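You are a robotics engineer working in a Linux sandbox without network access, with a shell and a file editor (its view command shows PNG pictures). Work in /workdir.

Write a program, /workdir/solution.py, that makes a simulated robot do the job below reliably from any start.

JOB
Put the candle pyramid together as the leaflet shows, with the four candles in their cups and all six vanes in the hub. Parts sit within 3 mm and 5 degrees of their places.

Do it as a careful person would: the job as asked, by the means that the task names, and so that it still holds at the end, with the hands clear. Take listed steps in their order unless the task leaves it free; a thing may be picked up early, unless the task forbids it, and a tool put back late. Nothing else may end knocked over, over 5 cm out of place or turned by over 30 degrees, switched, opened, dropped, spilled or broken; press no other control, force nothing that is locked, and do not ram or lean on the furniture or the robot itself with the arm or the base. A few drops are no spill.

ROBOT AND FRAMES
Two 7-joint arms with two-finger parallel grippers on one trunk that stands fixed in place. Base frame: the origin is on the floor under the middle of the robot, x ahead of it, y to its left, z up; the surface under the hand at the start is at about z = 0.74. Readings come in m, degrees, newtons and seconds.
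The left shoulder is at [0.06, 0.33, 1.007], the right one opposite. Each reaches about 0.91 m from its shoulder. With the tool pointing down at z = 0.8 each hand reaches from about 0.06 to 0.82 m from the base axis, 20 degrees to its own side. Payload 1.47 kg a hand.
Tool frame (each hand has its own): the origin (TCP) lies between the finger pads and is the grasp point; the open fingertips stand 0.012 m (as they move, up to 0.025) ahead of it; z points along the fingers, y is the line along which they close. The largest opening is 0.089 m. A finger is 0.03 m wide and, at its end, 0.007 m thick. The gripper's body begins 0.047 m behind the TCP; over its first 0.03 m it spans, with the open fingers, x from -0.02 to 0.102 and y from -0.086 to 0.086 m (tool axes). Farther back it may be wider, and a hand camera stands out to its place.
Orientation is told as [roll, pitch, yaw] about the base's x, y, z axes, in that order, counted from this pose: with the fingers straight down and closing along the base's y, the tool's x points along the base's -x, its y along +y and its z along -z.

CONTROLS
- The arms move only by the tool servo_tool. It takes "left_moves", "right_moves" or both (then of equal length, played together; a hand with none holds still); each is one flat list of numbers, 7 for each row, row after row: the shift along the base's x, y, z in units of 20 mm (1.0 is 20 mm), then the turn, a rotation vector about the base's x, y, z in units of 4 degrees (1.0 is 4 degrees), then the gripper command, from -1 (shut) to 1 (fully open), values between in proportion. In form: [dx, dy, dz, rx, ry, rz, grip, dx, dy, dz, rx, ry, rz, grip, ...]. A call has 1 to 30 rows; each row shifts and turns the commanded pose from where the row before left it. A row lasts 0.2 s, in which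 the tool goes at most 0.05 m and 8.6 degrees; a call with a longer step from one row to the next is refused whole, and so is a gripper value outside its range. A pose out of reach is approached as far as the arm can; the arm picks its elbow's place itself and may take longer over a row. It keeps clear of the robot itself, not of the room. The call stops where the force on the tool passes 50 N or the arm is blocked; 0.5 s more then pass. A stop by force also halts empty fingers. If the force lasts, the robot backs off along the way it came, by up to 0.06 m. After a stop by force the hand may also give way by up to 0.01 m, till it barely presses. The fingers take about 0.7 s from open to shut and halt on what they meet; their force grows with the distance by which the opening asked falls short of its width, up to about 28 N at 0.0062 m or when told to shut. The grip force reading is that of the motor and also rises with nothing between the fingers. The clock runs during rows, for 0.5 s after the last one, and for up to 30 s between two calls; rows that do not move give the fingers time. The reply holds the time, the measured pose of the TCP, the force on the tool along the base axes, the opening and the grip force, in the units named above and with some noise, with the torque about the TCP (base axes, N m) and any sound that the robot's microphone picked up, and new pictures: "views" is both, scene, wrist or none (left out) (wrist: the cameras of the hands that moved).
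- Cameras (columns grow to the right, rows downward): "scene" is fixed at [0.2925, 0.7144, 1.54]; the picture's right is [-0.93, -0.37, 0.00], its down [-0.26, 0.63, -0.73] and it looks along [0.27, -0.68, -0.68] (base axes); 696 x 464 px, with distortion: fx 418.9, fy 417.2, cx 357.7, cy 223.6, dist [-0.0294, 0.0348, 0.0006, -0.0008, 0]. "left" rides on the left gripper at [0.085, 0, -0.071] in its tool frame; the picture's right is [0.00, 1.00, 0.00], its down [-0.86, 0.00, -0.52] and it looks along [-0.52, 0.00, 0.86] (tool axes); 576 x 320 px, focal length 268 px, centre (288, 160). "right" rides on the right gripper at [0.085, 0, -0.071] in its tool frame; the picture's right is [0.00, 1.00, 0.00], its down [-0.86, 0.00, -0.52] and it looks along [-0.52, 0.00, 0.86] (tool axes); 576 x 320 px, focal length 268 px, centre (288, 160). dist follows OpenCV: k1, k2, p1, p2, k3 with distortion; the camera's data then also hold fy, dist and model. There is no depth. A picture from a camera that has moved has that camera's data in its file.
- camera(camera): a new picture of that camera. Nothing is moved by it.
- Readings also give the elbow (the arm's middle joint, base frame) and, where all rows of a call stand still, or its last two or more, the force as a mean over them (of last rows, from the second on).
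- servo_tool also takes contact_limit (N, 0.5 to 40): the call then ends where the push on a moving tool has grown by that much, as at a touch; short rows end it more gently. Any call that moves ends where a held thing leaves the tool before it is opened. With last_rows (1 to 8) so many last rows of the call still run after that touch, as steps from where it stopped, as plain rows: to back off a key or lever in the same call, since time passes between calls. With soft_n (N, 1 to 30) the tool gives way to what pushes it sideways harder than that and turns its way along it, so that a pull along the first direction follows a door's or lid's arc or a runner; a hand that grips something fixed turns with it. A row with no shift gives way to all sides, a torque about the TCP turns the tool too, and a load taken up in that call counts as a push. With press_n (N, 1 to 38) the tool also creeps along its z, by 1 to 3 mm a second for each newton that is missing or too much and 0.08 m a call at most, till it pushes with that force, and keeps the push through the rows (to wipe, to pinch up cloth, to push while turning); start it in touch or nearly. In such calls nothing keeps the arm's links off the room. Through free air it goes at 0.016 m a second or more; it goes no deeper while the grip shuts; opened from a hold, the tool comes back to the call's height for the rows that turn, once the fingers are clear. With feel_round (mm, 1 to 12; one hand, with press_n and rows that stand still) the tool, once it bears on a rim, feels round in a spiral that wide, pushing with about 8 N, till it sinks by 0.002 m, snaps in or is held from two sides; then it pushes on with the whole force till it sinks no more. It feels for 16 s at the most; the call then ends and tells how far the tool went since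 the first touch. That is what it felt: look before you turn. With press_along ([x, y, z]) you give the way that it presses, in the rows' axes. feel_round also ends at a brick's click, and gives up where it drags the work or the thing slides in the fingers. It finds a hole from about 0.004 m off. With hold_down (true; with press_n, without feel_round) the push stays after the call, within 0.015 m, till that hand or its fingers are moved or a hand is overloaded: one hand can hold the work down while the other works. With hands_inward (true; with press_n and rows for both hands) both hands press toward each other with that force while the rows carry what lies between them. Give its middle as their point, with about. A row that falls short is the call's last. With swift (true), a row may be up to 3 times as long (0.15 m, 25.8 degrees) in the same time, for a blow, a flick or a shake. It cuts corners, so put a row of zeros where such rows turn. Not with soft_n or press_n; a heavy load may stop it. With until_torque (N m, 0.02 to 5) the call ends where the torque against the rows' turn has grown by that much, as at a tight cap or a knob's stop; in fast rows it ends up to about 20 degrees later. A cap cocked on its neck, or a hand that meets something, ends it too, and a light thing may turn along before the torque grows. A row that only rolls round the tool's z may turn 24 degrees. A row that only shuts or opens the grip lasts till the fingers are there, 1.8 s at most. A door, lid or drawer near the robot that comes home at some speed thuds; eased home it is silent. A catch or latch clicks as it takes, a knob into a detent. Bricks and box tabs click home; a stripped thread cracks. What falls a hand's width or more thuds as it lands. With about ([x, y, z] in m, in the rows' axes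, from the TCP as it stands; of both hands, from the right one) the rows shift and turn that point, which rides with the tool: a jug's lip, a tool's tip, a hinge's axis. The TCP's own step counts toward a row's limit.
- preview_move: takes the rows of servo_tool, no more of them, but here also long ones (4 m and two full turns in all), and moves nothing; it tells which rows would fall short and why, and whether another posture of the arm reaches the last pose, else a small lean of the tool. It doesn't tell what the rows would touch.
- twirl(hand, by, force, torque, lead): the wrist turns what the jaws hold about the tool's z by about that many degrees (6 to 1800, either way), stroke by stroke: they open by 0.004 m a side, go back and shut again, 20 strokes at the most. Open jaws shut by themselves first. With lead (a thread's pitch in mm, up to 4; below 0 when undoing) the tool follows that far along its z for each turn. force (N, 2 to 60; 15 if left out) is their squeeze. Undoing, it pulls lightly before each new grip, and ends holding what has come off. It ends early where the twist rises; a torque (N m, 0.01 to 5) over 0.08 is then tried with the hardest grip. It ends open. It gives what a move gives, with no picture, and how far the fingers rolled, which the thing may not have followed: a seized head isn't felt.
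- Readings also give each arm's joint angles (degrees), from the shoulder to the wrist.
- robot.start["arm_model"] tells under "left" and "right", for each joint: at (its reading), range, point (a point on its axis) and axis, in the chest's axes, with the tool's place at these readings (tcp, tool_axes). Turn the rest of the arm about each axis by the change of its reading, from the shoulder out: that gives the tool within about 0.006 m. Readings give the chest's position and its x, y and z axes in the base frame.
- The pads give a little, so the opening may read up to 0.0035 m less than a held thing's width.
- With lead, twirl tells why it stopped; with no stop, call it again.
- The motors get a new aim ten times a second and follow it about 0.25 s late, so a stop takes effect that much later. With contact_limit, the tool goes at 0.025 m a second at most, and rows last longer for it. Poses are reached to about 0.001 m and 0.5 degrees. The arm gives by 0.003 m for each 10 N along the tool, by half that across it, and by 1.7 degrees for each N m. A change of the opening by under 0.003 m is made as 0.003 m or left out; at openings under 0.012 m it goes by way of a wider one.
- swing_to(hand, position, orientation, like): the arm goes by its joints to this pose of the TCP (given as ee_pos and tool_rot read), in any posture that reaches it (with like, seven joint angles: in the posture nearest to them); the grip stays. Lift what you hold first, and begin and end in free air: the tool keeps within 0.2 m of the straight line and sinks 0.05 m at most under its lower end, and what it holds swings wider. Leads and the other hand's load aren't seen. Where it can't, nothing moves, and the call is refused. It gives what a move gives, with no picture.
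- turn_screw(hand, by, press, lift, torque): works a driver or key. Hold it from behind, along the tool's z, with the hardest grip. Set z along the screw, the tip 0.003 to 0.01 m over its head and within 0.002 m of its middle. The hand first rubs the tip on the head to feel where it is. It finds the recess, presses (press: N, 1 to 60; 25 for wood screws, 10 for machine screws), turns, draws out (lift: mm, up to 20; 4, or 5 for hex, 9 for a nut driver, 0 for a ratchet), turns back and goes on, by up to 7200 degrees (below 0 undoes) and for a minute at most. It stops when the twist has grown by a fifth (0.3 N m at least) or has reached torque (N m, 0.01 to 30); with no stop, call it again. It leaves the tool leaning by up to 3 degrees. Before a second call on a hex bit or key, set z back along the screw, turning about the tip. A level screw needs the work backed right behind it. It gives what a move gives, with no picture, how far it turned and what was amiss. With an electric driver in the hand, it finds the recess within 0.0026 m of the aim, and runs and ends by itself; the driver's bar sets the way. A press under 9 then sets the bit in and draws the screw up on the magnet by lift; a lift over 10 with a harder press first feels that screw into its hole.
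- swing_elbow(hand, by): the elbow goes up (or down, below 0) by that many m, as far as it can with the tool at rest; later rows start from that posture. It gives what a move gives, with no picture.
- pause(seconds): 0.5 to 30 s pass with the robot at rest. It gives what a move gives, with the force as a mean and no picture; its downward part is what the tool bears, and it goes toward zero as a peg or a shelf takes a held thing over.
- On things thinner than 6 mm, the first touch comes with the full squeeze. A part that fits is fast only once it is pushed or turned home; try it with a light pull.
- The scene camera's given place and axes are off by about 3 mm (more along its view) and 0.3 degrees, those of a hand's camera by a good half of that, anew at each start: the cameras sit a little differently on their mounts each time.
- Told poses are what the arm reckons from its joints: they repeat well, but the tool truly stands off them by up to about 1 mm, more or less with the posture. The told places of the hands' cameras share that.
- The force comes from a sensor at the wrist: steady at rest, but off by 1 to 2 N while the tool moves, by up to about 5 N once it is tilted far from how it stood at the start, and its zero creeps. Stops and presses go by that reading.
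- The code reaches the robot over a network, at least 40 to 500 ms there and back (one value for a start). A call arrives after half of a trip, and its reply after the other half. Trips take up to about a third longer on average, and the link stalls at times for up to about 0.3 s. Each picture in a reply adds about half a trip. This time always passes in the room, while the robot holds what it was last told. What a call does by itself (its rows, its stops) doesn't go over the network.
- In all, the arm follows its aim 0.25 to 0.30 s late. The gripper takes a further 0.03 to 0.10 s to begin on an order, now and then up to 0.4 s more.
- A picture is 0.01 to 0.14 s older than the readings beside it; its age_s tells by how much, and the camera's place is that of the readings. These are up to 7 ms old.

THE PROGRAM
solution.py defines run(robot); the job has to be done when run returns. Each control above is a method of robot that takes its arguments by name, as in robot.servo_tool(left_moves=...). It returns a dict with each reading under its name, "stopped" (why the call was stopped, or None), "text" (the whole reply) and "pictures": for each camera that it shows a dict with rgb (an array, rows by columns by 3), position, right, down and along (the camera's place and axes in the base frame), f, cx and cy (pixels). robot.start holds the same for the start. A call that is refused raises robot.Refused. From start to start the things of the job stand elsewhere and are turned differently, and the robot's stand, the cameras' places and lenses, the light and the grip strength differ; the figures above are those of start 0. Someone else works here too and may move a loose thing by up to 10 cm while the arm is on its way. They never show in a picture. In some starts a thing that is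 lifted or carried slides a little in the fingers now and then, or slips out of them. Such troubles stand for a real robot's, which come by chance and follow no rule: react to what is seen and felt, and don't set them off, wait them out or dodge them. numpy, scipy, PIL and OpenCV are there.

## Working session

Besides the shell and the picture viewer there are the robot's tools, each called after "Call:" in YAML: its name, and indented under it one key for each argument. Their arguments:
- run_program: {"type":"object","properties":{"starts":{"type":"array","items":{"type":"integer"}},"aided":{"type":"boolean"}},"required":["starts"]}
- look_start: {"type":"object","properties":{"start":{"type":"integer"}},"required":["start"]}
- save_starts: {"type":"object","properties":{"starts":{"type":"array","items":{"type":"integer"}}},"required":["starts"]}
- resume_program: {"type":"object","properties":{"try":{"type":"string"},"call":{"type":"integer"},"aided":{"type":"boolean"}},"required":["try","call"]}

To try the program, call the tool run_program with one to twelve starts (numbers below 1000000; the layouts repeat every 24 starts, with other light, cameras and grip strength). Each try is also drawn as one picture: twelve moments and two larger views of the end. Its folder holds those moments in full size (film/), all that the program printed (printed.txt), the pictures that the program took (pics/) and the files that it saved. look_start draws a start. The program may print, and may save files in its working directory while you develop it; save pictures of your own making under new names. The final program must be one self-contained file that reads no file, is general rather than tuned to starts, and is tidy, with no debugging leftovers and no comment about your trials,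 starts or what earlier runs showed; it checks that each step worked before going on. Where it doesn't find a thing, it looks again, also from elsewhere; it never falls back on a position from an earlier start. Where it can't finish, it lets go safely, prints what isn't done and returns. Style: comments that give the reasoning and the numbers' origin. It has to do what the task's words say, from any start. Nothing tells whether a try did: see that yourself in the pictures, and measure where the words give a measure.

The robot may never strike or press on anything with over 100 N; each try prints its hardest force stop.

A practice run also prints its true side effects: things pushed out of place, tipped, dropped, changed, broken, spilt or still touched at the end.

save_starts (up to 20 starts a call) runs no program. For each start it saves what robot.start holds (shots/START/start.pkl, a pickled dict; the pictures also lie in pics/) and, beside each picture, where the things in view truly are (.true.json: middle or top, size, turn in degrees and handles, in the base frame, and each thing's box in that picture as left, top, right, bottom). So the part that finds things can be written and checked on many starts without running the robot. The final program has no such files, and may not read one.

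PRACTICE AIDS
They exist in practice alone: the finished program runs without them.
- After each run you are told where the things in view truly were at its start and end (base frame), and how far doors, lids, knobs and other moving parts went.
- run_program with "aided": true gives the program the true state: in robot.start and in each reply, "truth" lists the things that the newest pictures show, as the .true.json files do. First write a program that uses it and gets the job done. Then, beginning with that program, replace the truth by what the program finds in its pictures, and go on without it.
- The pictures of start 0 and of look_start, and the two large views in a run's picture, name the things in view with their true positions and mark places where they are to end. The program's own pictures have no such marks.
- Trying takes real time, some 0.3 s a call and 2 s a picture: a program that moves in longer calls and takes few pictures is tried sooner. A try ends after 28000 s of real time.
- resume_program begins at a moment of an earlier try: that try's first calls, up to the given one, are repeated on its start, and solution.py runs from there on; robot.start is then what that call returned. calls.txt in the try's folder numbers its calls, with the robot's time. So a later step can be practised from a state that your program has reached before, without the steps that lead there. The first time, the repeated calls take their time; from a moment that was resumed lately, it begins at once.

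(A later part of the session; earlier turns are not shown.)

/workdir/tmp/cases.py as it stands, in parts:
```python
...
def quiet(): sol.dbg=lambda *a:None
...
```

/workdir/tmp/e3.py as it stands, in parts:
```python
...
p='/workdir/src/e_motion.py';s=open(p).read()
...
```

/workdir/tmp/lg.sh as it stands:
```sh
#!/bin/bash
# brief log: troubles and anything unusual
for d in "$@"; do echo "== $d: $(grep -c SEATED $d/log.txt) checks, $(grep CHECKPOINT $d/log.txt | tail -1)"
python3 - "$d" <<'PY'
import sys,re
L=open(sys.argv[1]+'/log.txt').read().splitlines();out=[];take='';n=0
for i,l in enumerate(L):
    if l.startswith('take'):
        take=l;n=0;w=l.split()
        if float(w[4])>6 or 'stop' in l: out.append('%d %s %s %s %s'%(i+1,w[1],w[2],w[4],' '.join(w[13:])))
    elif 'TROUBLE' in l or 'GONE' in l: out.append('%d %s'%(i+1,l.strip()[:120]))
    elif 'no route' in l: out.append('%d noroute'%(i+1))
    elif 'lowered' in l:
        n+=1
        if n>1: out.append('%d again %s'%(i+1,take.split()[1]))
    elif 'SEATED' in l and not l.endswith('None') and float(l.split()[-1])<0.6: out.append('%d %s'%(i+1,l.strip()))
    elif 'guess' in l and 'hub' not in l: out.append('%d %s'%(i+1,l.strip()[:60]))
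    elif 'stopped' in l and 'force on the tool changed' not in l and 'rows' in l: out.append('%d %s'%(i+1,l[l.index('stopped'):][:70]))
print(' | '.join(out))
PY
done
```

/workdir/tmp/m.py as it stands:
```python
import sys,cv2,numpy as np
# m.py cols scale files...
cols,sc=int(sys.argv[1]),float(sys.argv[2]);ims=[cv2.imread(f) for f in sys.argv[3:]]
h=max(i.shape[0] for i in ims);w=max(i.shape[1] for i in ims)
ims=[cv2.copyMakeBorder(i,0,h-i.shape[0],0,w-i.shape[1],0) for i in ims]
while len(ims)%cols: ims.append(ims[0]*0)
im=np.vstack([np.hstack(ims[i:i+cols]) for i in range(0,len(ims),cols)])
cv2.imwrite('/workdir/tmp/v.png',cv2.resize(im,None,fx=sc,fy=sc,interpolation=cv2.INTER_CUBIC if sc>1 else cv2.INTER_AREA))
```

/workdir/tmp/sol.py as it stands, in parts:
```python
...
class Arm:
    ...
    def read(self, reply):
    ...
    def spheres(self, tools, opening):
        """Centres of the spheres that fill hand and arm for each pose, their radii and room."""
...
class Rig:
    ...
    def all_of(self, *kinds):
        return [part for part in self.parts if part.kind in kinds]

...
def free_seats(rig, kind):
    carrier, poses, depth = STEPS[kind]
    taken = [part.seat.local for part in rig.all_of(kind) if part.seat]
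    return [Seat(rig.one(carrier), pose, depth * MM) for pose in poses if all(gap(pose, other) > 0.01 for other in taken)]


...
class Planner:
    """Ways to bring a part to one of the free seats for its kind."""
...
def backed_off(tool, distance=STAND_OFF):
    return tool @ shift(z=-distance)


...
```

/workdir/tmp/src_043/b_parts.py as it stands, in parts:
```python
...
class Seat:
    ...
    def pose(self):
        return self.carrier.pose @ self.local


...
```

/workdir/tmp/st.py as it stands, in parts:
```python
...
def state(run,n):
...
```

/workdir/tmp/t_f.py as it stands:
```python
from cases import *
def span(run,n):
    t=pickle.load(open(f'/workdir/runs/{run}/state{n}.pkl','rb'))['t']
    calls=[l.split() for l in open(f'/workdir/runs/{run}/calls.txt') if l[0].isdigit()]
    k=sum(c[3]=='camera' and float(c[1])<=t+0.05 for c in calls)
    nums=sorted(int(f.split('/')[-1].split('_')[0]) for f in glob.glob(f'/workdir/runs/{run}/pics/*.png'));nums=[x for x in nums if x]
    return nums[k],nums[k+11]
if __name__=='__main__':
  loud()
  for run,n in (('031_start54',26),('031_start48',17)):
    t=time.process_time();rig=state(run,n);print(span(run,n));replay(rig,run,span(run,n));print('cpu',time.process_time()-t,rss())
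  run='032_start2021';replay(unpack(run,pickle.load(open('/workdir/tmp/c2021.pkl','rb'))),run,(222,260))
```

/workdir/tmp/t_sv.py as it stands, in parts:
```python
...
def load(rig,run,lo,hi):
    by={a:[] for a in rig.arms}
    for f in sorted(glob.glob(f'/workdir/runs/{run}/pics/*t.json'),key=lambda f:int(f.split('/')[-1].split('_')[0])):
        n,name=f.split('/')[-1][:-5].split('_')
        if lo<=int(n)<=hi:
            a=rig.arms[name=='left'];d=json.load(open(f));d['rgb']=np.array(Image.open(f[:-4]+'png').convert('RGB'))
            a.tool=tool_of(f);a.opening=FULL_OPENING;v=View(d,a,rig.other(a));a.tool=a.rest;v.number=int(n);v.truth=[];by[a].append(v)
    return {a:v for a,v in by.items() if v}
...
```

Call:
run_program:
  starts: [5036,5037,5038,5039,5040,5041,5042,5043,5044,5045]
  aided: true

```text
start 5036: the program ran to its end; ended at 1874 s after 1148 calls; force stops 0; side effects: none; picture: runs/046_start5036/film.png
truly, at the start (base frame, m): pyramid base middle [0.594, -0.01, 0.764], turned -92.0 degrees; turntable middle [0.699, -0.223, 0.854], turned -90.0 degrees; wooden fir tree middle [0.491, -0.171, 0.777], turned -179.0 degrees; pillar middle [0.772, -0.336, 0.825], turned -103.0 degrees; pillar middle [0.761, -0.385, 0.825], turned -103.0 degrees; bridge bar middle [0.363, -0.026, 0.747], turned 114.0 degrees; candle middle [0.522, -0.302, 0.781], turned -119.0 degrees; candle middle [0.562, -0.325, 0.781], turned -119.0 degrees; candle middle [0.5, -0.343, 0.781], turned -119.0 degrees; candle middle [0.54, -0.365, 0.781], turned -119.0 degrees; vane hub middle [0.58, 0.175, 0.765], turned 173.0 degrees; vane middle [0.723, 0.425, 0.763], turned 0.0 degrees; vane middle [0.57, 0.372, 0.753], turned -65.0 degrees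; vane middle [0.723, 0.321, 0.763], turned 0.0 degrees; vane middle [0.64, 0.54, 0.753], turned 4.0 degrees; vane middle [0.416, 0.302, 0.753], turned 33.0 degrees
truly, at the end (base frame, m): pyramid base middle [0.594, -0.01, 0.764], turned -92.0 degrees; turntable middle [0.594, -0.009, 0.872], turned -65.0 degrees; wooden fir tree middle [0.595, -0.01, 0.855], turned -161.0 degrees; pillar middle [0.598, 0.068, 0.844], turned -78.0 degrees; pillar middle [0.591, -0.088, 0.844], turned -78.0 degrees; bridge bar middle [0.594, -0.01, 0.914], turned -92.0 degrees; candle middle [0.662, 0.038, 0.799], turned 152.0 degrees; candle middle [0.527, -0.058, 0.799], turned 55.0 degrees; candle middle [0.658, -0.064, 0.799], turned -68.0 degrees; candle middle [0.531, 0.044, 0.799], turned 81.0 degrees; vane hub middle [0.594, -0.009, 0.966], turned -63.0 degrees; vane middle [0.631, -0.079, 0.966], turned -63.0 degrees; vane middle [0.558, 0.061, 0.965], turned 117.0 degrees; vane middle [0.673, -0.013, 0.966], turned -3.0 degrees; vane middle [0.637, 0.057, 0.966], turned 57.0 degrees; vane middle [0.551, -0.076, 0.966], turned -123.0 degrees
Setback: the vane has rolled over where it was laid down.
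Setback: the tree isn't where it was seen.
Setback: the vane has slipped out of the right hand.
Setback: found no way to take up the vane.
Setback: found no way to take up the vane.
Setback: found no way to take up the vane.
Setback: found no way to take up the vane.
The candle pyramid is put together.

start 5037: the program ran to its end; ended at 1273 s after 802 calls; force stops 0; side effects: none; picture: runs/046_start5037/film.png
truly, at the start (base frame, m): pyramid base middle [0.617, -0.155, 0.764], turned -92.0 degrees; turntable middle [0.514, -0.593, 0.848], turned -146.0 degrees; wooden fir tree middle [0.398, -0.229, 0.777], turned -48.0 degrees; pillar middle [0.803, -0.472, 0.825], turned -111.0 degrees; pillar middle [0.785, -0.519, 0.825], turned -111.0 degrees; bridge bar middle [0.507, 0.001, 0.747], turned 7.0 degrees; candle middle [0.505, -0.423, 0.781], turned -96.0 degrees; candle middle [0.551, -0.428, 0.781], turned -96.0 degrees; candle middle [0.5, -0.469, 0.781], turned -96.0 degrees; candle middle [0.546, -0.474, 0.781], turned -96.0 degrees; vane hub middle [0.589, 0.221, 0.765], turned 3.0 degrees; vane middle [0.568, 0.35, 0.753], turned 11.0 degrees; vane middle [0.723, 0.223, 0.763], turned 0.0 degrees; vane middle [0.723, 0.171, 0.763], turned 0.0 degrees; vane middle [0.396, 0.176, 0.753], turned 113.0 degrees; vane middle [0.723, 0.067, 0.763], turned 0.0 degrees
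truly, at the end (base frame, m): pyramid base middle [0.617, -0.155, 0.764], turned -92.0 degrees; turntable middle [0.617, -0.155, 0.872], turned 139.0 degrees; wooden fir tree middle [0.617, -0.156, 0.855], turned 79.0 degrees; pillar middle [0.615, -0.233, 0.844], turned -1.0 degrees; pillar middle [0.621, -0.077, 0.844], turned -152.0 degrees; bridge bar middle [0.617, -0.155, 0.914], turned 88.0 degrees; candle middle [0.681, -0.208, 0.799], turned -47.0 degrees; candle middle [0.55, -0.204, 0.799], turned 60.0 degrees; candle middle [0.685, -0.106, 0.799], turned -40.0 degrees; candle middle [0.554, -0.102, 0.799], turned 90.0 degrees; vane hub middle [0.616, -0.156, 0.966], turned -92.0 degrees; vane middle [0.683, -0.199, 0.966], turned -32.0 degrees; candle block middle [0.525, -0.448, 0.75], turned -96.0 degrees
Setback: the vane has rolled over where it was laid down.
Setback: the vane has rolled over where it was laid down.
The candle pyramid is put together.

start 5038: the program ran to its end; ended at 1404 s after 845 calls; force stops 0; side effects: none; picture: runs/046_start5038/film.png
truly, at the start (base frame, m): pyramid base middle [0.572, -0.11, 0.764], turned -99.0 degrees; turntable middle [0.846, -0.265, 0.848], turned -71.0 degrees; wooden fir tree middle [0.321, -0.208, 0.777], turned -60.0 degrees; pillar middle [0.75, -0.454, 0.825], turned -99.0 degrees; pillar middle [0.743, -0.503, 0.825], turned -99.0 degrees; bridge bar middle [0.561, 0.261, 0.747], turned 73.0 degrees; candle middle [0.587, -0.405, 0.781], turned -108.0 degrees; candle middle [0.63, -0.419, 0.781], turned -108.0 degrees; candle middle [0.572, -0.449, 0.781], turned -108.0 degrees; candle middle [0.616, -0.463, 0.781], turned -108.0 degrees; vane hub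 middle [0.566, 0.094, 0.765], turned -94.0 degrees; vane middle [0.713, 0.32, 0.763], turned 2.0 degrees; vane middle [0.399, 0.195, 0.753], turned 174.0 degrees; vane middle [0.716, 0.216, 0.763], turned 2.0 degrees; vane middle [0.693, 0.433, 0.753], turned 84.0 degrees; vane middle [0.719, 0.112, 0.763], turned 2.0 degrees
truly, at the end (base frame, m): pyramid base middle [0.572, -0.11, 0.764], turned -99.0 degrees; turntable middle [0.572, -0.111, 0.872], turned 18.0 degrees; wooden fir tree middle [0.571, -0.111, 0.855], turned 5.0 degrees; pillar middle [0.561, -0.188, 0.844], turned 35.0 degrees; pillar middle [0.584, -0.033, 0.844], turned -68.0 degrees; bridge bar middle [0.572, -0.111, 0.914], turned 81.0 degrees; candle middle [0.516, -0.05, 0.799], turned 119.0 degrees; candle middle [0.629, -0.171, 0.799], turned 151.0 degrees; candle middle [0.5, -0.151, 0.799], turned 53.0 degrees; candle middle [0.645, -0.07, 0.799], turned -53.0 degrees; vane hub middle [0.571, -0.112, 0.966], turned -129.0 degrees; vane middle [0.621, -0.05, 0.966], turned 51.0 degrees; vane middle [0.522, -0.173, 0.965], turned -129.0 degrees; vane middle [0.6, -0.185, 0.965], turned -69.0 degrees; vane middle [0.493, -0.1, 0.965], turned 171.0 degrees; vane middle [0.649, -0.124, 0.966], turned -9.0 degrees
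Setback: the vane has rolled over where it was laid down.
Setback: the left arm didn't get where it was sent (it fell short).
Setback: the vane has rolled over where it was laid down.
The candle pyramid is put together.

start 5039: the program ran to its end; ended at 1053 s after 619 calls; force stops 0; side effects: none; picture: runs/046_start5039/film.png
truly, at the start (base frame, m): pyramid base middle [0.458, -0.047, 0.764], turned -50.0 degrees; turntable middle [0.784, -0.104, 0.854], turned -79.0 degrees; wooden fir tree middle [0.798, -0.233, 0.777], turned -16.0 degrees; pillar middle [0.721, -0.353, 0.825], turned -96.0 degrees; pillar middle [0.716, -0.403, 0.825], turned -96.0 degrees; bridge bar middle [0.394, 0.249, 0.747], turned 61.0 degrees; candle middle [0.491, -0.272, 0.781], turned -58.0 degrees; candle middle [0.53, -0.247, 0.781], turned -58.0 degrees; candle middle [0.516, -0.311, 0.781], turned -58.0 degrees; candle middle [0.555, -0.286, 0.781], turned -58.0 degrees; vane hub middle [0.566, 0.204, 0.765], turned -92.0 degrees; vane middle [0.498, 0.475, 0.753], turned 154.0 degrees; vane middle [0.723, 0.373, 0.763], turned 0.0 degrees; vane middle [0.723, 0.321, 0.763], turned 0.0 degrees; vane middle [0.554, 0.368, 0.753], turned 143.0 degrees; vane middle [0.723, 0.217, 0.763], turned 0.0 degrees
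truly, at the end (base frame, m): pyramid base middle [0.458, -0.047, 0.764], turned -50.0 degrees; turntable middle [0.458, -0.047, 0.872], turned -132.0 degrees; wooden fir tree middle [0.458, -0.047, 0.855], turned 2.0 degrees; pillar middle [0.408, 0.012, 0.844], turned -80.0 degrees; pillar middle [0.509, -0.107, 0.844], turned 41.0 degrees; bridge bar middle [0.458, -0.047, 0.914], turned -50.0 degrees; candle middle [0.475, 0.034, 0.799], turned 3.0 degrees; candle middle [0.376, -0.05, 0.799], turned 40.0 degrees; candle middle [0.541, -0.044, 0.799], turned 41.0 degrees; candle middle [0.441, -0.128, 0.799], turned -87.0 degrees; vane hub middle [0.457, -0.047, 0.966], turned -20.0 degrees; vane middle [0.472, -0.125, 0.966], turned -80.0 degrees; vane middle [0.383, -0.02, 0.965], turned 160.0 degrees; vane middle [0.397, -0.098, 0.965], turned -140.0 degrees
The candle pyramid is put together.

start 5040: the program ran to its end; ended at 1358 s after 757 calls; force stops 0; side effects: none; picture: runs/046_start5040/film.png
truly, at the start (base frame, m): pyramid base middle [0.532, -0.1, 0.764], turned -97.0 degrees; turntable middle [0.677, -0.291, 0.854], turned -89.0 degrees; wooden fir tree middle [0.518, -0.291, 0.777], turned 148.0 degrees; pillar middle [0.725, -0.403, 0.825], turned -65.0 degrees; pillar middle [0.746, -0.448, 0.825], turned -65.0 degrees; bridge bar middle [0.418, 0.136, 0.747], turned 54.0 degrees; candle middle [0.517, -0.399, 0.781], turned -89.0 degrees; candle middle [0.563, -0.398, 0.781], turned -89.0 degrees; candle middle [0.518, -0.445, 0.781], turned -89.0 degrees; candle middle [0.564, -0.444, 0.781], turned -89.0 degrees; vane hub middle [0.567, 0.102, 0.765], turned -98.0 degrees; vane middle [0.676,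 0.446, 0.753], turned -10.0 degrees; vane middle [0.561, 0.2, 0.753], turned -171.0 degrees; vane middle [0.723, 0.221, 0.763], turned 0.0 degrees; vane middle [0.723, 0.169, 0.763], turned 0.0 degrees; vane middle [0.488, 0.361, 0.753], turned -148.0 degrees
truly, at the end (base frame, m): pyramid base middle [0.532, -0.1, 0.764], turned -97.0 degrees; turntable middle [0.532, -0.1, 0.872], turned -70.0 degrees; wooden fir tree middle [0.532, -0.1, 0.855], turned 59.0 degrees; pillar middle [0.542, -0.022, 0.844], turned -51.0 degrees; pillar middle [0.523, -0.177, 0.844], turned -35.0 degrees; bridge bar middle [0.533, -0.1, 0.914], turned 83.0 degrees; candle middle [0.604, -0.058, 0.799], turned -75.0 degrees; candle middle [0.591, -0.159, 0.799], turned -153.0 degrees; candle middle [0.461, -0.142, 0.799], turned -44.0 degrees; candle middle [0.474, -0.041, 0.799], turned 89.0 degrees; vane hub middle [0.533, -0.1, 0.966], turned 172.0 degrees; vane middle [0.611, -0.111, 0.965], turned -8.0 degrees; vane middle [0.562, -0.173, 0.966], turned -68.0 degrees; vane middle [0.582, -0.037, 0.965], turned 52.0 degrees; candle block middle [0.54, -0.421, 0.75], turned -89.0 degrees
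Setback: the vane has slipped out of the right hand.
The candle pyramid is put together.

start 5041: the program ran to its end; ended at 1042 s after 643 calls; force stops 0; side effects: none; picture: runs/046_start5041/film.png
truly, at the start (base frame, m): pyramid base middle [0.547, -0.118, 0.764], turned -88.0 degrees; turntable middle [0.82, -0.184, 0.848], turned 140.0 degrees; pillar middle [0.731, -0.456, 0.825], turned -87.0 degrees; pillar middle [0.733, -0.506, 0.825], turned -87.0 degrees; bridge bar middle [0.354, 0.234, 0.747], turned -50.0 degrees; candle middle [0.497, -0.4, 0.781], turned -97.0 degrees; candle middle [0.542, -0.405, 0.781], turned -97.0 degrees; candle middle [0.491, -0.446, 0.781], turned -97.0 degrees; candle middle [0.537, -0.451, 0.781], turned -97.0 degrees; vane hub middle [0.587, 0.126, 0.765], turned -96.0 degrees; vane middle [0.723, 0.325, 0.763], turned 0.0 degrees; vane middle [0.518, 0.234, 0.753], turned -6.0 degrees; vane middle [0.723, 0.221, 0.763], turned 0.0 degrees; vane middle [0.415, 0.059, 0.754], turned -158.0 degrees; vane middle [0.723, 0.117, 0.763], turned 0.0 degrees; vane middle [0.723, 0.065, 0.763], turned 0.0 degrees
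truly, at the end (base frame, m): pyramid base middle [0.547, -0.118, 0.764], turned -88.0 degrees; turntable middle [0.548, -0.117, 0.872], turned 158.0 degrees; wooden fir tree middle [0.548, -0.118, 0.855], turned 40.0 degrees; pillar middle [0.55, -0.196, 0.844], turned 47.0 degrees; pillar middle [0.544, -0.04, 0.844], turned -133.0 degrees; bridge bar middle [0.547, -0.118, 0.914], turned -88.0 degrees; candle middle [0.484, -0.171, 0.799], turned 43.0 degrees; candle middle [0.61, -0.065, 0.799], turned -116.0 degrees; candle middle [0.615, -0.166, 0.799], turned 139.0 degrees; candle middle [0.48, -0.07, 0.799], turned 93.0 degrees; vane hub middle [0.548, -0.117, 0.966], turned -179.0 degrees; vane middle [0.469, -0.118, 0.966], turned -179.0 degrees; vane middle [0.51, -0.186, 0.966], turned -119.0 degrees; vane middle [0.627, -0.115, 0.965], turned 1.0 degrees; vane middle [0.507, -0.049, 0.965], turned 121.0 degrees; vane middle [0.589, -0.184, 0.966], turned -59.0 degrees
The candle pyramid is put together.

start 5042: the program ran to its end; ended at 1410 s after 762 calls; force stops 0; side effects: none; picture: runs/046_start5042/film.png
truly, at the start (base frame, m): pyramid base middle [0.579, -0.061, 0.764], turned -83.0 degrees; turntable middle [0.829, -0.186, 0.848], turned 117.0 degrees; wooden fir tree middle [0.814, -0.367, 0.777], turned -143.0 degrees; pillar middle [0.678, -0.394, 0.825], turned -77.0 degrees; pillar middle [0.69, -0.443, 0.825], turned -77.0 degrees; bridge bar middle [0.423, 0.233, 0.747], turned -1.0 degrees; candle middle [0.438, -0.3, 0.781], turned -123.0 degrees; candle middle [0.477, -0.325, 0.781], turned -123.0 degrees; candle middle [0.413, -0.338, 0.781], turned -123.0 degrees; candle middle [0.451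, -0.363, 0.781], turned -123.0 degrees; vane hub middle [0.496, 0.142, 0.765], turned -93.0 degrees; vane middle [0.838, 0.486, 0.753], turned 2.0 degrees; vane middle [0.709, 0.346, 0.763], turned 0.0 degrees; vane middle [0.709, 0.294, 0.763], turned 0.0 degrees; vane middle [0.709, 0.242, 0.763], turned 0.0 degrees; vane middle [0.394, 0.323, 0.753], turned 130.0 degrees
truly, at the end (base frame, m): pyramid base middle [0.579, -0.061, 0.764], turned -83.0 degrees; turntable middle [0.58, -0.06, 0.872], turned -158.0 degrees; wooden fir tree middle [0.579, -0.06, 0.855], turned -141.0 degrees; pillar middle [0.589, -0.138, 0.844], turned 82.0 degrees; pillar middle [0.57, 0.017, 0.844], turned -51.0 degrees; bridge bar middle [0.58, -0.061, 0.914], turned 97.0 degrees; candle middle [0.638, -0.002, 0.799], turned 148.0 degrees; candle middle [0.651, -0.103, 0.799], turned 179.0 degrees; candle middle [0.521, -0.119, 0.799], turned -26.0 degrees; candle middle [0.508, -0.018, 0.799], turned 103.0 degrees; vane hub middle [0.581, -0.06, 0.966], turned 142.0 degrees; vane middle [0.654, -0.03, 0.965], turned 22.0 degrees; vane middle [0.508, -0.09, 0.966], turned -158.0 degrees; vane middle [0.644, -0.108, 0.965], turned -38.0 degrees; candle block middle [0.445, -0.331, 0.75], turned -123.0 degrees
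Setback: the hub has slipped out of the right hand.
The candle pyramid is put together.

start 5043: the program ran to its end; ended at 1051 s after 623 calls; force stops 0; side effects: none; picture: runs/046_start5043/film.png
truly, at the start (base frame, m): pyramid base middle [0.448, -0.117, 0.764], turned 41.0 degrees; turntable middle [0.84, -0.173, 0.848], turned -115.0 degrees; wooden fir tree middle [0.482, -0.476, 0.777], turned 76.0 degrees; pillar middle [0.695, -0.382, 0.825], turned -111.0 degrees; pillar middle [0.677, -0.429, 0.825], turned -111.0 degrees; bridge bar middle [0.46, 0.18, 0.747], turned -75.0 degrees; candle middle [0.54, -0.34, 0.781], turned -100.0 degrees; candle middle [0.585, -0.347, 0.781], turned -100.0 degrees; candle middle [0.532, -0.385, 0.781], turned -100.0 degrees; candle middle [0.577, -0.393, 0.781], turned -100.0 degrees; vane hub middle [0.571, 0.207, 0.765], turned -74.0 degrees; vane middle [0.669, 0.409, 0.753], turned 22.0 degrees; vane middle [0.718, 0.317, 0.763], turned -2.0 degrees; vane middle [0.717, 0.265, 0.763], turned -2.0 degrees; vane middle [0.715, 0.213, 0.763], turned -2.0 degrees; vane middle [0.437, 0.344, 0.753], turned 180.0 degrees
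truly, at the end (base frame, m): pyramid base middle [0.448, -0.117, 0.764], turned 41.0 degrees; turntable middle [0.447, -0.118, 0.872], turned -79.0 degrees; wooden fir tree middle [0.447, -0.118, 0.855], turned -87.0 degrees; pillar middle [0.506, -0.066, 0.844], turned 11.0 degrees; pillar middle [0.39, -0.169, 0.844], turned -93.0 degrees; bridge bar middle [0.448, -0.118, 0.914], turned 41.0 degrees; candle middle [0.453, -0.2, 0.799], turned -94.0 degrees; candle middle [0.443, -0.035, 0.799], turned -53.0 degrees; candle middle [0.366, -0.102, 0.799], turned -71.0 degrees; candle middle [0.53, -0.132, 0.799], turned -91.0 degrees; vane hub middle [0.446, -0.118, 0.966], turned 11.0 degrees; vane middle [0.394, -0.058, 0.965], turned 131.0 degrees; vane middle [0.472, -0.043, 0.966], turned 71.0 degrees; vane middle [0.421, -0.193, 0.965], turned -109.0 degrees; vane middle [0.369, -0.133, 0.965], turned -169.0 degrees
The candle pyramid is put together.

start 5044: the program ran to its end; ended at 1281 s after 684 calls; force stops 0; side effects: none; picture: runs/046_start5044/film.png
truly, at the start (base frame, m): pyramid base middle [0.417, -0.061, 0.764], turned 11.0 degrees; turntable middle [0.803, -0.25, 0.838], turned -5.0 degrees; wooden fir tree middle [0.537, -0.401, 0.777], turned 175.0 degrees; pillar middle [0.693, -0.402, 0.825], turned -117.0 degrees; pillar middle [0.671, -0.446, 0.825], turned -117.0 degrees; bridge bar middle [0.412, 0.208, 0.747], turned -84.0 degrees; candle middle [0.4, -0.351, 0.781], turned -52.0 degrees; candle middle [0.436, -0.323, 0.781], turned -52.0 degrees; candle middle [0.428, -0.387, 0.781], turned -52.0 degrees; candle middle [0.465, -0.359, 0.781], turned -52.0 degrees; vane hub middle [0.508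, 0.163, 0.765], turned -110.0 degrees; vane middle [0.723, 0.375, 0.763], turned 0.0 degrees; vane middle [0.688, 0.473, 0.753], turned -23.0 degrees; vane middle [0.504, 0.302, 0.753], turned 52.0 degrees; vane middle [0.723, 0.219, 0.763], turned 0.0 degrees; vane middle [0.723, 0.167, 0.763], turned 0.0 degrees
truly, at the end (base frame, m): pyramid base middle [0.417, -0.061, 0.764], turned 11.0 degrees; turntable middle [0.417, -0.062, 0.872], turned 61.0 degrees; wooden fir tree middle [0.416, -0.061, 0.855], turned -122.0 degrees; pillar middle [0.494, -0.046, 0.844], turned 131.0 degrees; pillar middle [0.34, -0.076, 0.844], turned 161.0 degrees; bridge bar middle [0.417, -0.061, 0.914], turned -169.0 degrees; candle middle [0.38, -0.135, 0.799], turned 141.0 degrees; candle middle [0.48, -0.115, 0.799], turned -127.0 degrees; candle middle [0.454, 0.014, 0.799], turned 98.0 degrees; candle middle [0.354, -0.006, 0.799], turned 143.0 degrees; vane hub middle [0.417, -0.062, 0.966], turned -154.0 degrees; vane middle [0.488, -0.027, 0.966], turned 26.0 degrees; vane middle [0.351, -0.019, 0.966], turned 146.0 degrees; vane middle [0.422, 0.017, 0.966], turned 86.0 degrees; vane middle [0.412, -0.141, 0.965], turned -94.0 degrees; vane middle [0.346, -0.097, 0.965], turned -154.0 degrees
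Setback: the vane has slipped out of the left hand.
The candle pyramid is put together.

start 5045: the program ran to its end; ended at 1319 s after 685 calls; force stops 0; side effects: none; picture: runs/046_start5045/film.png
truly, at the start (base frame, m): pyramid base middle [0.665, 0.038, 0.764], turned -87.0 degrees; turntable middle [0.548, -0.376, 0.848], turned 176.0 degrees; wooden fir tree middle [0.443, 0.048, 0.777], turned -111.0 degrees; pillar middle [0.814, -0.282, 0.825], turned -93.0 degrees; pillar middle [0.811, -0.332, 0.825], turned -93.0 degrees; bridge bar middle [0.535, 0.3, 0.747], turned -87.0 degrees; candle middle [0.543, -0.225, 0.781], turned -69.0 degrees; candle middle [0.586, -0.208, 0.781], turned -69.0 degrees; candle middle [0.56, -0.267, 0.781], turned -69.0 degrees; candle middle [0.603, -0.251, 0.781], turned -69.0 degrees; vane hub middle [0.62, 0.243, 0.765], turned -90.0 degrees; vane middle [0.725, 0.583, 0.753], turned -168.0 degrees; vane middle [0.527, 0.456, 0.753], turned 152.0 degrees; vane middle [0.762, 0.383, 0.763], turned 4.0 degrees; vane middle [0.765, 0.331, 0.763], turned 4.0 degrees; vane middle [0.769, 0.279, 0.763], turned 4.0 degrees
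truly, at the end (base frame, m): pyramid base middle [0.665, 0.038, 0.764], turned -87.0 degrees; turntable middle [0.665, 0.038, 0.872], turned 128.0 degrees; wooden fir tree middle [0.665, 0.038, 0.855], turned 114.0 degrees; pillar middle [0.661, 0.116, 0.844], turned -57.0 degrees; pillar middle [0.668, -0.04, 0.844], turned -58.0 degrees; bridge bar middle [0.664, 0.038, 0.914], turned -87.0 degrees; candle middle [0.728, 0.092, 0.799], turned -163.0 degrees; candle middle [0.733, -0.01, 0.799], turned -86.0 degrees; candle middle [0.597, 0.086, 0.799], turned 159.0 degrees; candle middle [0.602, -0.016, 0.799], turned 1.0 degrees; vane hub middle [0.665, 0.039, 0.966], turned 33.0 degrees; vane middle [0.595, 0.075, 0.966], turned 153.0 degrees; vane middle [0.599, -0.004, 0.966], turned -147.0 degrees; vane middle [0.669, -0.04, 0.966], turned -87.0 degrees; vane middle [0.732, 0.081, 0.965], turned 33.0 degrees; vane middle [0.736, 0.002, 0.965], turned -27.0 degrees
The candle pyramid is put together.
```

```bash
cd /workdir && cp tmp/final_043.py solution.py; bash tmp/lg.sh runs/046_start503[68] | cut -c1-900; R=runs/046_start5036; grep -n "CHECKPOINT\|TROUBLE\|^take\|GONE\|FALLEN\|found vane\|preview" $R/log.txt | sed 's/  */ /g' | cut -c1-200 | sed -n '/slipped/,$p' | head -30; R=runs/046_start5038; n=$(grep -n "fell short" $R/log.txt | cut -d: -f1); sed -n $((n-6)),$((n+3))p $R/log.txt | sed 's/  */ /g' | cut -c1-260
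```

```text
== runs/046_start5036: 16 checks, CHECKPOINT 25 seated 16 t 1817.3 cpu 117 rss 214
178 vane left 5.8 12 stop | 196 TROUBLE the vane has rolled over where it was laid down | 255 GONE vane [0.325 0.404 0.748] | 335 TROUBLE the tree isn't where it was seen | 394 GONE tree [ 0.493 -0.168  0.777] | 1096 stopped in row 6 (right hand): the held thing left the tool; the comma | 1097 TROUBLE the vane has slipped out of the right hand | 1167 noroute | 1172 noroute | 1177 noroute | 1182 noroute | 1187 noroute | 1188 TROUBLE found no way to take up the vane | 1232 noroute | 1237 noroute | 1242 noroute | 1247 noroute | 1252 noroute | 1253 TROUBLE found no way to take up the vane | 1297 noroute | 1302 noroute | 1307 noroute | 1312 noroute | 1317 noroute | 1318 TROUBLE found no way to take up the vane | 1363 noroute | 1368 noroute | 1373 noroute | 1378 noroute | 1383 noroute | 1384 TROUBLE found no way to take up the vane | 1429 noroute | 1434 noroute | 1439 noroute
== runs/046_start5038: 16 checks, CHECKPOINT 22 seated 16 t 1361.6 cpu 121 rss 194
156 vane left 5.8 12 stop | 174 TROUBLE the vane has rolled over where it was laid down | 235 GONE vane [0.388 0.328 0.746] | 389 guess pillar [-1.6, 0.0, 0.0, 0.0, 0.2, 0.0] [0.56, 0.56, 0. | 403 guess pillar [-1.0, 0.1, -0.5, 0.0, -0.1, 0.0] [0.57, 0.55,  | 875 vane left 7.2 12 stop | 885 guess vane [0.0, 0.0, 0.0, 0.0, 0.4, 0.0] [0.58, 0.58, 0.59, | 963 vane left 13.7 36 stop | 971 TROUBLE the left arm didn't get where it was sent (it fell short) | 1012 vane left 13.7 36 stop | 1022 guess vane [2.4, 0.1, -3.4, 2.9, 1.7, -2.1] [0.59, 0.58, 0.5 | 1033 TROUBLE the vane has rolled over where it was laid down
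1097:TROUBLE the vane has slipped out of the right hand
1098:CHECKPOINT 20 seated 15 t 1392.9 cpu 84 rss 210
1145: found vane 0.56 edges 0.38 [0.203 0.055 0.75 ]
1162: FALLEN vane 0.87 [0.181 0.062 0.752] 80
1163: preview: 30 right hand would fall short: row 30 (row 30: the arm would meet the robot's body; short by 0.014 m and 0.0 degrees; no clear posture reaches the last pose from here; it does with the
1164: preview: 32 right hand would fall short: row 16 (row 16: the arm would meet the robot's body; short by 0.014 m and 0.0 degrees; no clear posture reaches the last pose from here; it does with the
1165: preview: 36 right hand would fall short: row 18 (row 18: the arm would meet the robot's body; short by 0.015 m and 0.0 degrees; no clear posture reaches the last pose from here; it does with the
1166: preview: 31 right hand would fall short: row 16 (row 16: the arm would meet the robot's body; short by 0.015 m and 0.0 degrees; no clear posture reaches the last pose from here; it does with the
1168: preview: 33 right hand would fall short: row 17 (row 17: the arm would meet the robot's body; short by 0.016 m and 0.0 degrees; no clear posture reaches the last pose from here; it does with the
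1169: preview: 32 right hand would fall short: row 16 (row 16: the arm would meet the robot's body; short by 0.016 m and 0.0 degrees; no clear posture reaches the last pose from here; it does with the
1170: preview: 36 right hand would fall short: row 18 (row 18: the arm would meet the robot's body; short by 0.016 m and 0.0 degrees; no clear posture reaches the last pose from here; it does with the
1171: preview: 32 right hand would fall short: row 16 (row 16: the arm would meet the robot's body; short by 0.016 m and 0.0 degrees; no clear posture reaches the last pose from here; it does with the
1173: preview: 25 left hand would fall short: row 25 (row 25: the arm would meet the robot's body; short by 0.015 m and 0.0 degrees; no clear posture reaches the last pose from here; it does with the 
1174: preview: 28 left hand would fall short: row 28 (row 28: the arm would meet the robot's body; short by 0.014 m and 0.0 degrees; no clear posture reaches the last pose from here; it does with the 
1175: preview: 31 left hand would fall short: row 16 (row 16: the arm would meet the robot's body; short by 0.014 m and 0.0 degrees; no clear posture reaches the last pose from here; it does with the 
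1176: preview: 29 left hand would fall short: row 29 (row 29: the arm would meet the robot's body; short by 0.015 m and 0.0 degrees; no clear posture reaches the last pose from here; it does with the 
1178: preview: 46 left hand would fall short: row 23 (row 23: the arm would meet the robot's body; short by 0.015 m and 0.0 degrees; no clear posture reaches the last pose from here; it does with the 
1179: preview: 48 left hand would fall short: row 24 (row 24: the arm would meet the robot's body; short by 0.015 m and 0.0 degrees; no clear posture reaches the last pose from here; it does with the 
1180: preview: 52 left hand would fall short: row 26 (row 26: the arm would meet the robot's body; short by 0.014 m and 0.0 degrees; no clear posture reaches the last pose from here; it does with the 
1181: preview: 47 left hand would fall short: row 24 (row 24: the arm would meet the robot's body; short by 0.014 m and 0.0 degrees; no clear posture reaches the last pose from here; it does with the 
1183: preview: 21 left hand would fall short: row 21 (row 21: the arm would meet the robot's body; short by 0.016 m and 0.0 degrees; no clear posture reaches the last pose from here; it does with the 
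1184: preview: 27 left hand would fall short: row 27 (row 27: the arm would meet the robot's body; short by 0.016 m and 0.0 degrees; no clear posture reaches the last pose from here; it does with the 
1185: preview: 30 left hand would fall short: row 30 (row 30: the arm would meet the robot's body; short by 0.016 m and 0.0 degrees; no clear posture reaches the last pose from here; it does with the 
1186: preview: 28 left hand would fall short: row 28 (row 28: the arm would meet the robot's body; short by 0.016 m and 0.0 degrees; no clear posture reaches the last pose from here; it does with the 
1188:TROUBLE found no way to take up the vane
1189:CHECKPOINT 21 seated 15 t 1450.5 cpu 92 rss 214
1228: preview: 30 right hand would fall short: row 30 (row 30: the arm would meet the robot's body; short by 0.016 m and 0.0 degrees; no clear posture reaches the last pose from here; it does with the
1229: preview: 32 right hand would fall short: row 16 (row 16: the arm would meet the robot's body; short by 0.016 m and 0.0 degrees; no clear posture reaches the last pose from here; it does with the
1230: preview: 36 right hand would fall short: row 18 (row 18: the arm would meet the robot's body; short by 0.016 m and 0.0 degrees; no clear posture reaches the last pose from here; it does with the
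1231: preview: 32 right hand would fall short: row 16 (row 16: the arm would meet the robot's body; short by 0.017 m and 0.0 degrees; no clear posture reaches the last pose from here; it does with the
 vane sup 0.73 n 310 fill 0.98 d [0.7, 0.2, -0.2, 0.3, -2.9, -0.3] T [-0.5, 0.2, 0.4] tilt 80.1/80.0
 rows left 6 err [-0.6, -0.3, 0.3, 0.1, 0.0, 0.2] F [-0.3 1.2 0.6] w 47.3 ELB [ -7. 73. -14.] t 1146.2
 rows left 12 err [0.5, 0.1, 0.6, 0.0, 0.0, 0.0] F [-0.7 0.8 0.5] w 47.3 ELB [ -8. 72. -14.] t 1149.2
 rows left 3 err [0.1, 3.2, -5.7, -0.6, 0.2, 0.0] F [0.7 0.8 7.4] w 12.0 ELB [ -7. 72. -14.] t 1150.9
 rows left 3 err [0.0, -0.2, -0.1, 0.0, 0.0, 0.0] F [0. 1.1 0.6] w 46.7 ELB [ -8. 72. -13.] t 1153.0
 rows left 8 err [-0.7, -3.4, 5.5, 0.5, -0.1, 0.1] F [-0.2 1.1 0.4] w 46.7 t 1155.2
TROUBLE the left arm didn't get where it was sent (it fell short)
CHECKPOINT 20 seated 15 t 1155.2 cpu 101 rss 194
 rows left 16 err [0.6, 0.9, -0.5, 0.1, 0.0, -0.1] F [0.2 1.3 0.6] w 46.5 t 1159.2
 rows right 3 err [-0.1, 0.1, 0.0, 0.0, 0.0, 0.0] F [-0.4 0.3 -0.1] w 88.7 t 1161.0
```

```bash
cd /workdir && R=runs/046_start5036; grep "no route\|^take" $R/log.txt | tail -26 | sed 's/  */ /g' | cut -c1-100 | tr '\n' ';'; echo; grep -m1 "meet the robot" $R/log.txt; grep -n "^def hand_spheres" -A28 src/b_parts.py | cut -d- -f2-; cat > tmp/t_36.py <<'EOF'
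from t_f import *
quiet();rig=state('046_start5036',21);p=[p for p in rig.all_of('vane') if not p.seat][0]
for k in range(6):
    plans=Planner(rig,p,free_seats(rig,'vane')).plans([p])
    for pl in plans:
        tool=p.pose@pl.grip.tool;c,r,keep=pl.arm.spheres(np.array([tool,backed_off(tool)]),pl.grip.opening)
        d=np.hypot(c[...,0],c[...,1])-r;i=d.argmin(axis=1)
        print(round(pl.price,1),pl.arm.name,backed_off(tool)[:3,3].round(3),'z',tool[:3,2].round(2),'x',tool[:3,0].round(2),d.min(axis=1).round(3),c[0,i[0]].round(3))
        rig.failures.append((pl.arm,tool))
EOF
cd tmp; python3 t_36.py
```

```text
take vane left price 4.6 grip [78.0, -20.0, 1.2, -61.7, 0.0, 0.0] w 2 second ;take vane left price 5.0 grip [84.4, -22.7, -0.2, -61.3, -13.5, 8.1] w 2 second ; no route right [0.155 0.02 0.822]; no route right [0.146 0.035 0.821]; no route left [0.155 0.02 0.822]; no route left [0.155 0.02 0.822]; no route left [0.146 0.035 0.821]; no route right [0.137 0.04 0.821]; no route right [0.13 0.057 0.819]; no route left [0.137 0.04 0.821]; no route left [0.137 0.04 0.821]; no route right [0.147 0.017 0.824]; no route right [0.144 0.001 0.826]; no route left [0.144 0.001 0.826]; no route right [0.138 0.018 0.824]; no route right [0.144 0.001 0.826]; no route left [0.138 0.018 0.824]; no route left [0.129 0.023 0.823]; no route right [0.124 0.045 0.821]; no route left [0.125 0.041 0.821]; no route left [0.124 0.045 0.821]; no route right [0.126 0.019 0.829]; no route right [0.123 0.005 0.828]; no route left [0.123 0.005 0.828]; no route right [0.123 0.005 0.828];take vane right price 4.8 grip [66.4, -27.9, -3.0, 19.4, -87.8, -147.0] w 2 second ;
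      preview: 30 right hand would fall short: row 30 (row 30: the arm would meet the robot's body; short by 0.014 m and 0.0 degrees; no clear posture reaches the last pose from here; it does with the tool turned by [-15.0, 26.0, -3.0] degrees about the base axes)
188:def hand_spheres(opening):
    """Spheres that fill the hand: rows of x, y, z, radius and the room to be kept round them."""
    half, tip = opening / MM / 2, fingertip(opening) / MM
    rows = []

    def add(xs, ys, zs, radius, room):
        rows.extend((x, y, z, radius, room) for x, y, z in itertools.product(xs, ys, zs))

    def both(y):
        return -y, y

    add((-11.5, -4, 4, 11.5), both(half + 3.5), [tip - z for z in (3.5, 11, 20, 31, 42)], 3.5, 1)
    add((-4, 4), both(half + 9), (tip - 17, tip - 27), 4.5, 1)
    add((-7, 7), both(half + 12), [tip - 42], 10, 3)
    add([0], both(half + 27), [tip - 58], 11, 4)
    add([0], both(half + 38), [tip - 73], 11, 4)
    add((-11, 11), (-38, -13, 13, 38), [-59], 12, 4)
    add([0], (-24, 0, 24), (-76, -100), 27, 4)
    add([0], (-15, 15), [-128], 35, 5)
    add([0], [0], (-160, -195, -230), 40, 8)
    add([-45], (-8, 8), (-93, -111), 15, 6)  # the box on its back
    add([88], [0], [-82], 24, 6)  # the camera and its strut
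    add([62], [0], [-105], 10, 6)
    add([45], [0], [-118], 10, 6)
    return np.array(rows) * MM
4.6 right [0.155 0.02  0.822] z [ 0.57  0.24 -0.78] x [-0.5   0.86 -0.1 ] [ 0.007 -0.005] [ 0.049 -0.026  0.969]
4.8 right [0.146 0.035 0.821] z [ 0.57  0.24 -0.78] x [-0.5   0.86 -0.1 ] [-0.007 -0.022] [ 0.04  -0.011  0.967]
4.9 left [0.155 0.02  0.822] z [ 0.57  0.24 -0.78] x [ 0.5  -0.86  0.1 ] [ 0.007 -0.023] [ 0.049 -0.026  0.969]
4.9 left [0.155 0.02  0.822] z [ 0.57  0.24 -0.78] x [-0.5   0.86 -0.1 ] [ 0.007 -0.023] [ 0.049 -0.026  0.969]
5.1 left [0.146 0.035 0.821] z [ 0.57  0.24 -0.78] x [ 0.5  -0.86  0.1 ] [-0.007 -0.022] [ 0.04  -0.011  0.967]
5.1 left [0.146 0.035 0.821] z [ 0.57  0.24 -0.78] x [-0.5   0.86 -0.1 ] [-0.007 -0.022] [ 0.04  -0.011  0.967]
```

```bash
cd /workdir && R=runs/046_start5036; ls $R/film | tr '\n' ' '; n=$(grep -A1 "^take" $R/log.txt | tail -1 | awk '{printf "%03d",$2}'); python3 tmp/m.py 2 1.0 $R/fit$n.jpg $(ls $R/film/* | sed -n 11p)
```

```text
00_0s.png 01_53s.png 02_121s.png 03_175s.png 04_287s.png 05_445s.png 06_681s.png 07_889s.png 08_1097s.png 09_1289s.png 10_1587s.png 11_1874s.png 
```

View /workdir/tmp/v.png

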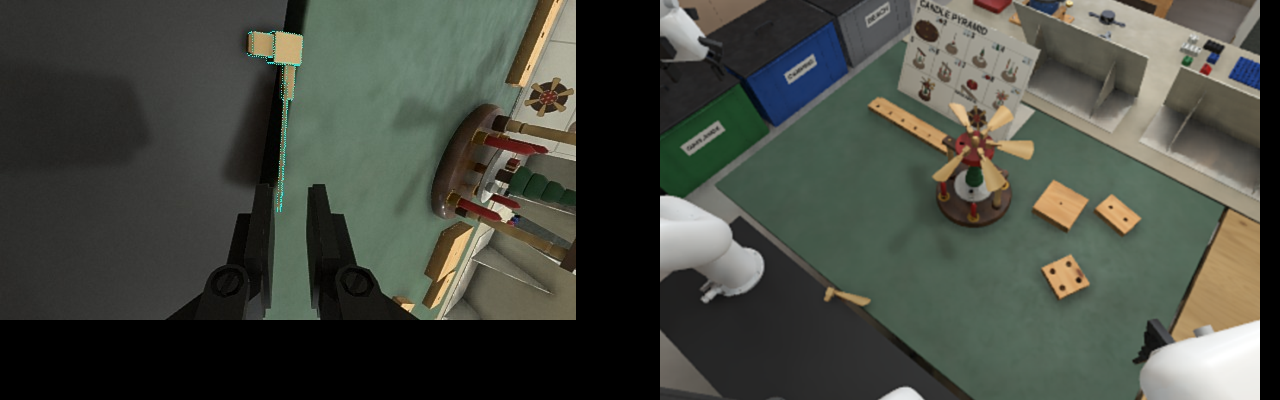

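```bash
cd /workdir && python3 - <<'EOF'
import glob,pickle,numpy as np,os
for f in sorted(glob.glob('runs/0[2-4]*/log.txt')):
    if int(f[5:8])<22: continue
    L=open(f).read().splitlines()
    for i,l in enumerate(L):
        if 'has slipped out' in l and i+1<len(L) and L[i+1].startswith('CHECK'):
            n=int(L[i+1].split()[1]);s=f[:-7]+f'state{n}.pkl'
            if not os.path.exists(s): continue
            S=pickle.load(open(s,'rb'));t=S['tools']['left' in l][:3,3];kind=l.split()[2]
            j=next((k for k in range(i+2,len(L)) if L[k].startswith(('take','TROUBLE'))),len(L))
            fo=[x for x in L[i:j] if x.strip().startswith(('found '+kind,'FALLEN '+kind)) and '[' in x]
            if not fo: continue
            p=np.array(fo[-1][fo[-1].index('[')+1:fo[-1].index(']')].split(),float)
            print(f[5:-8],kind,t.round(2),'->',p[:2].round(2),'%.0f'%(1000*np.linalg.norm(p[:2]-t[:2])),'edge %.2f'%S['mat'][0][0])
EOF
```

```text
022_start39 vane [0.54 0.16 1.05] -> [0.58 0.26] 109 edge 0.23
027_start11 hub [0.54 0.28 0.89] -> [0.57 0.32] 41 edge 0.20
027_start19 vane [0.33 0.22 0.86] -> [0.33 0.29] 72 edge 0.20
027_start22 vane [ 0.33 -0.07  0.97] -> [ 0.37 -0.17] 112 edge 0.20
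031_start48 vane [0.41 0.16 0.83] -> [0.47 0.2 ] 67 edge 0.20
031_start48 tree [ 0.52 -0.25  0.92] -> [ 0.51 -0.23] 26 edge 0.20
031_start48 vane [0.6  0.   0.98] -> [0.72 0.08] 141 edge 0.20
031_start48 vane [0.65 0.42 0.87] -> [0.7  0.07] 354 edge 0.20
031_start49 pillar [ 0.66 -0.49  0.99] -> [ 0.61 -0.49] 48 edge 0.20
031_start49 bar [0.45 0.01 0.92] -> [0.44 0.13] 125 edge 0.20
031_start49 vane [ 0.58 -0.08  1.05] -> [0.65 0.01] 112 edge 0.20
031_start49 vane [0.39 0.05 0.83] -> [0.4  0.05] 13 edge 0.20
031_start49 vane [0.43 0.12 0.99] -> [0.5  0.17] 80 edge 0.20
031_start51 pillar [ 0.61 -0.34  0.99] -> [ 0.61 -0.31] 33 edge 0.20
031_start51 candle [ 0.54 -0.31  1.02] -> [ 0.58 -0.15] 166 edge 0.20
031_start51 vane [ 0.58 -0.03  0.96] -> [0.66 0.08] 141 edge 0.20
031_start52 pillar [ 0.62 -0.26  0.94] -> [ 0.59 -0.28] 33 edge 0.20
031_start52 bar [0.4  0.09 0.89] -> [0.42 0.16] 72 edge 0.20
031_start52 candle [ 0.44 -0.31  0.99] -> [ 0.45 -0.34] 35 edge 0.20
031_start52 vane [0.53 0.03 0.97] -> [0.57 0.1 ] 87 edge 0.20
031_start53 pillar [ 0.72 -0.19  0.95] -> [ 0.63 -0.25] 106 edge 0.23
031_start53 pillar [ 0.63 -0.16  0.89] -> [ 0.63 -0.2 ] 43 edge 0.23
031_start53 candle [ 0.52 -0.22  0.94] -> [ 0.52 -0.24] 26 edge 0.23
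031_start53 candle [ 0.57 -0.18  0.9 ] -> [ 0.58 -0.21] 30 edge 0.23
031_start53 candle [ 0.53 -0.19  0.93] -> [ 0.52 -0.24] 52 edge 0.23
031_start53 hub [0.58 0.16 1.04] -> [0.6 0.2] 39 edge 0.23
031_start54 vane [0.51 0.14 0.84] -> [0.67 0.12] 160 edge 0.23
031_start54 pillar [ 0.71 -0.21  0.95] -> [ 0.55 -0.28] 172 edge 0.23
031_start54 candle [ 0.53 -0.23  0.86] -> [ 0.52 -0.26] 28 edge 0.23
031_start54 vane [0.71 0.1  0.99] -> [0.79 0.21] 137 edge 0.23
031_start55 bar [0.45 0.04 0.9 ] -> [0.4  0.12] 86 edge 0.20
031_start55 candle [ 0.52 -0.4   0.92] -> [ 0.47 -0.35] 66 edge 0.20
031_start55 candle [ 0.49 -0.29  0.93] -> [ 0.47 -0.35] 60 edge 0.20
035_start57 candle [ 0.55 -0.02  0.84] -> [ 0.57 -0.01] 24 edge 0.23
035_start58 bar [0.5  0.16 0.8 ] -> [0.5  0.13] 32 edge 0.23
035_start58 vane [0.75 0.39 0.82] -> [ 0.59 -0.04] 460 edge 0.23
044_start5004 tree [ 0.36 -0.43  1.09] -> [ 0.54 -0.31] 207 edge 0.20
044_start5004 tree [ 0.54 -0.29  0.81] -> [ 0.54 -0.28] 4 edge 0.20
044_start5004 vane [0.31 0.52 1.1 ] -> [0.29 0.39] 140 edge 0.20
046_start5036 vane [ 0.36 -0.09  1.04] -> [0.18 0.06] 235 edge 0.20
046_start5040 vane [0.56 0.16 1.05] -> [0.46 0.32] 201 edge 0.20
046_start5042 hub [0.48 0.11 0.95] -> [0.49 0.13] 18 edge 0.20
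046_start5044 vane [0.44 0.21 1.02] -> [0.59 0.26] 161 edge 0.20
```

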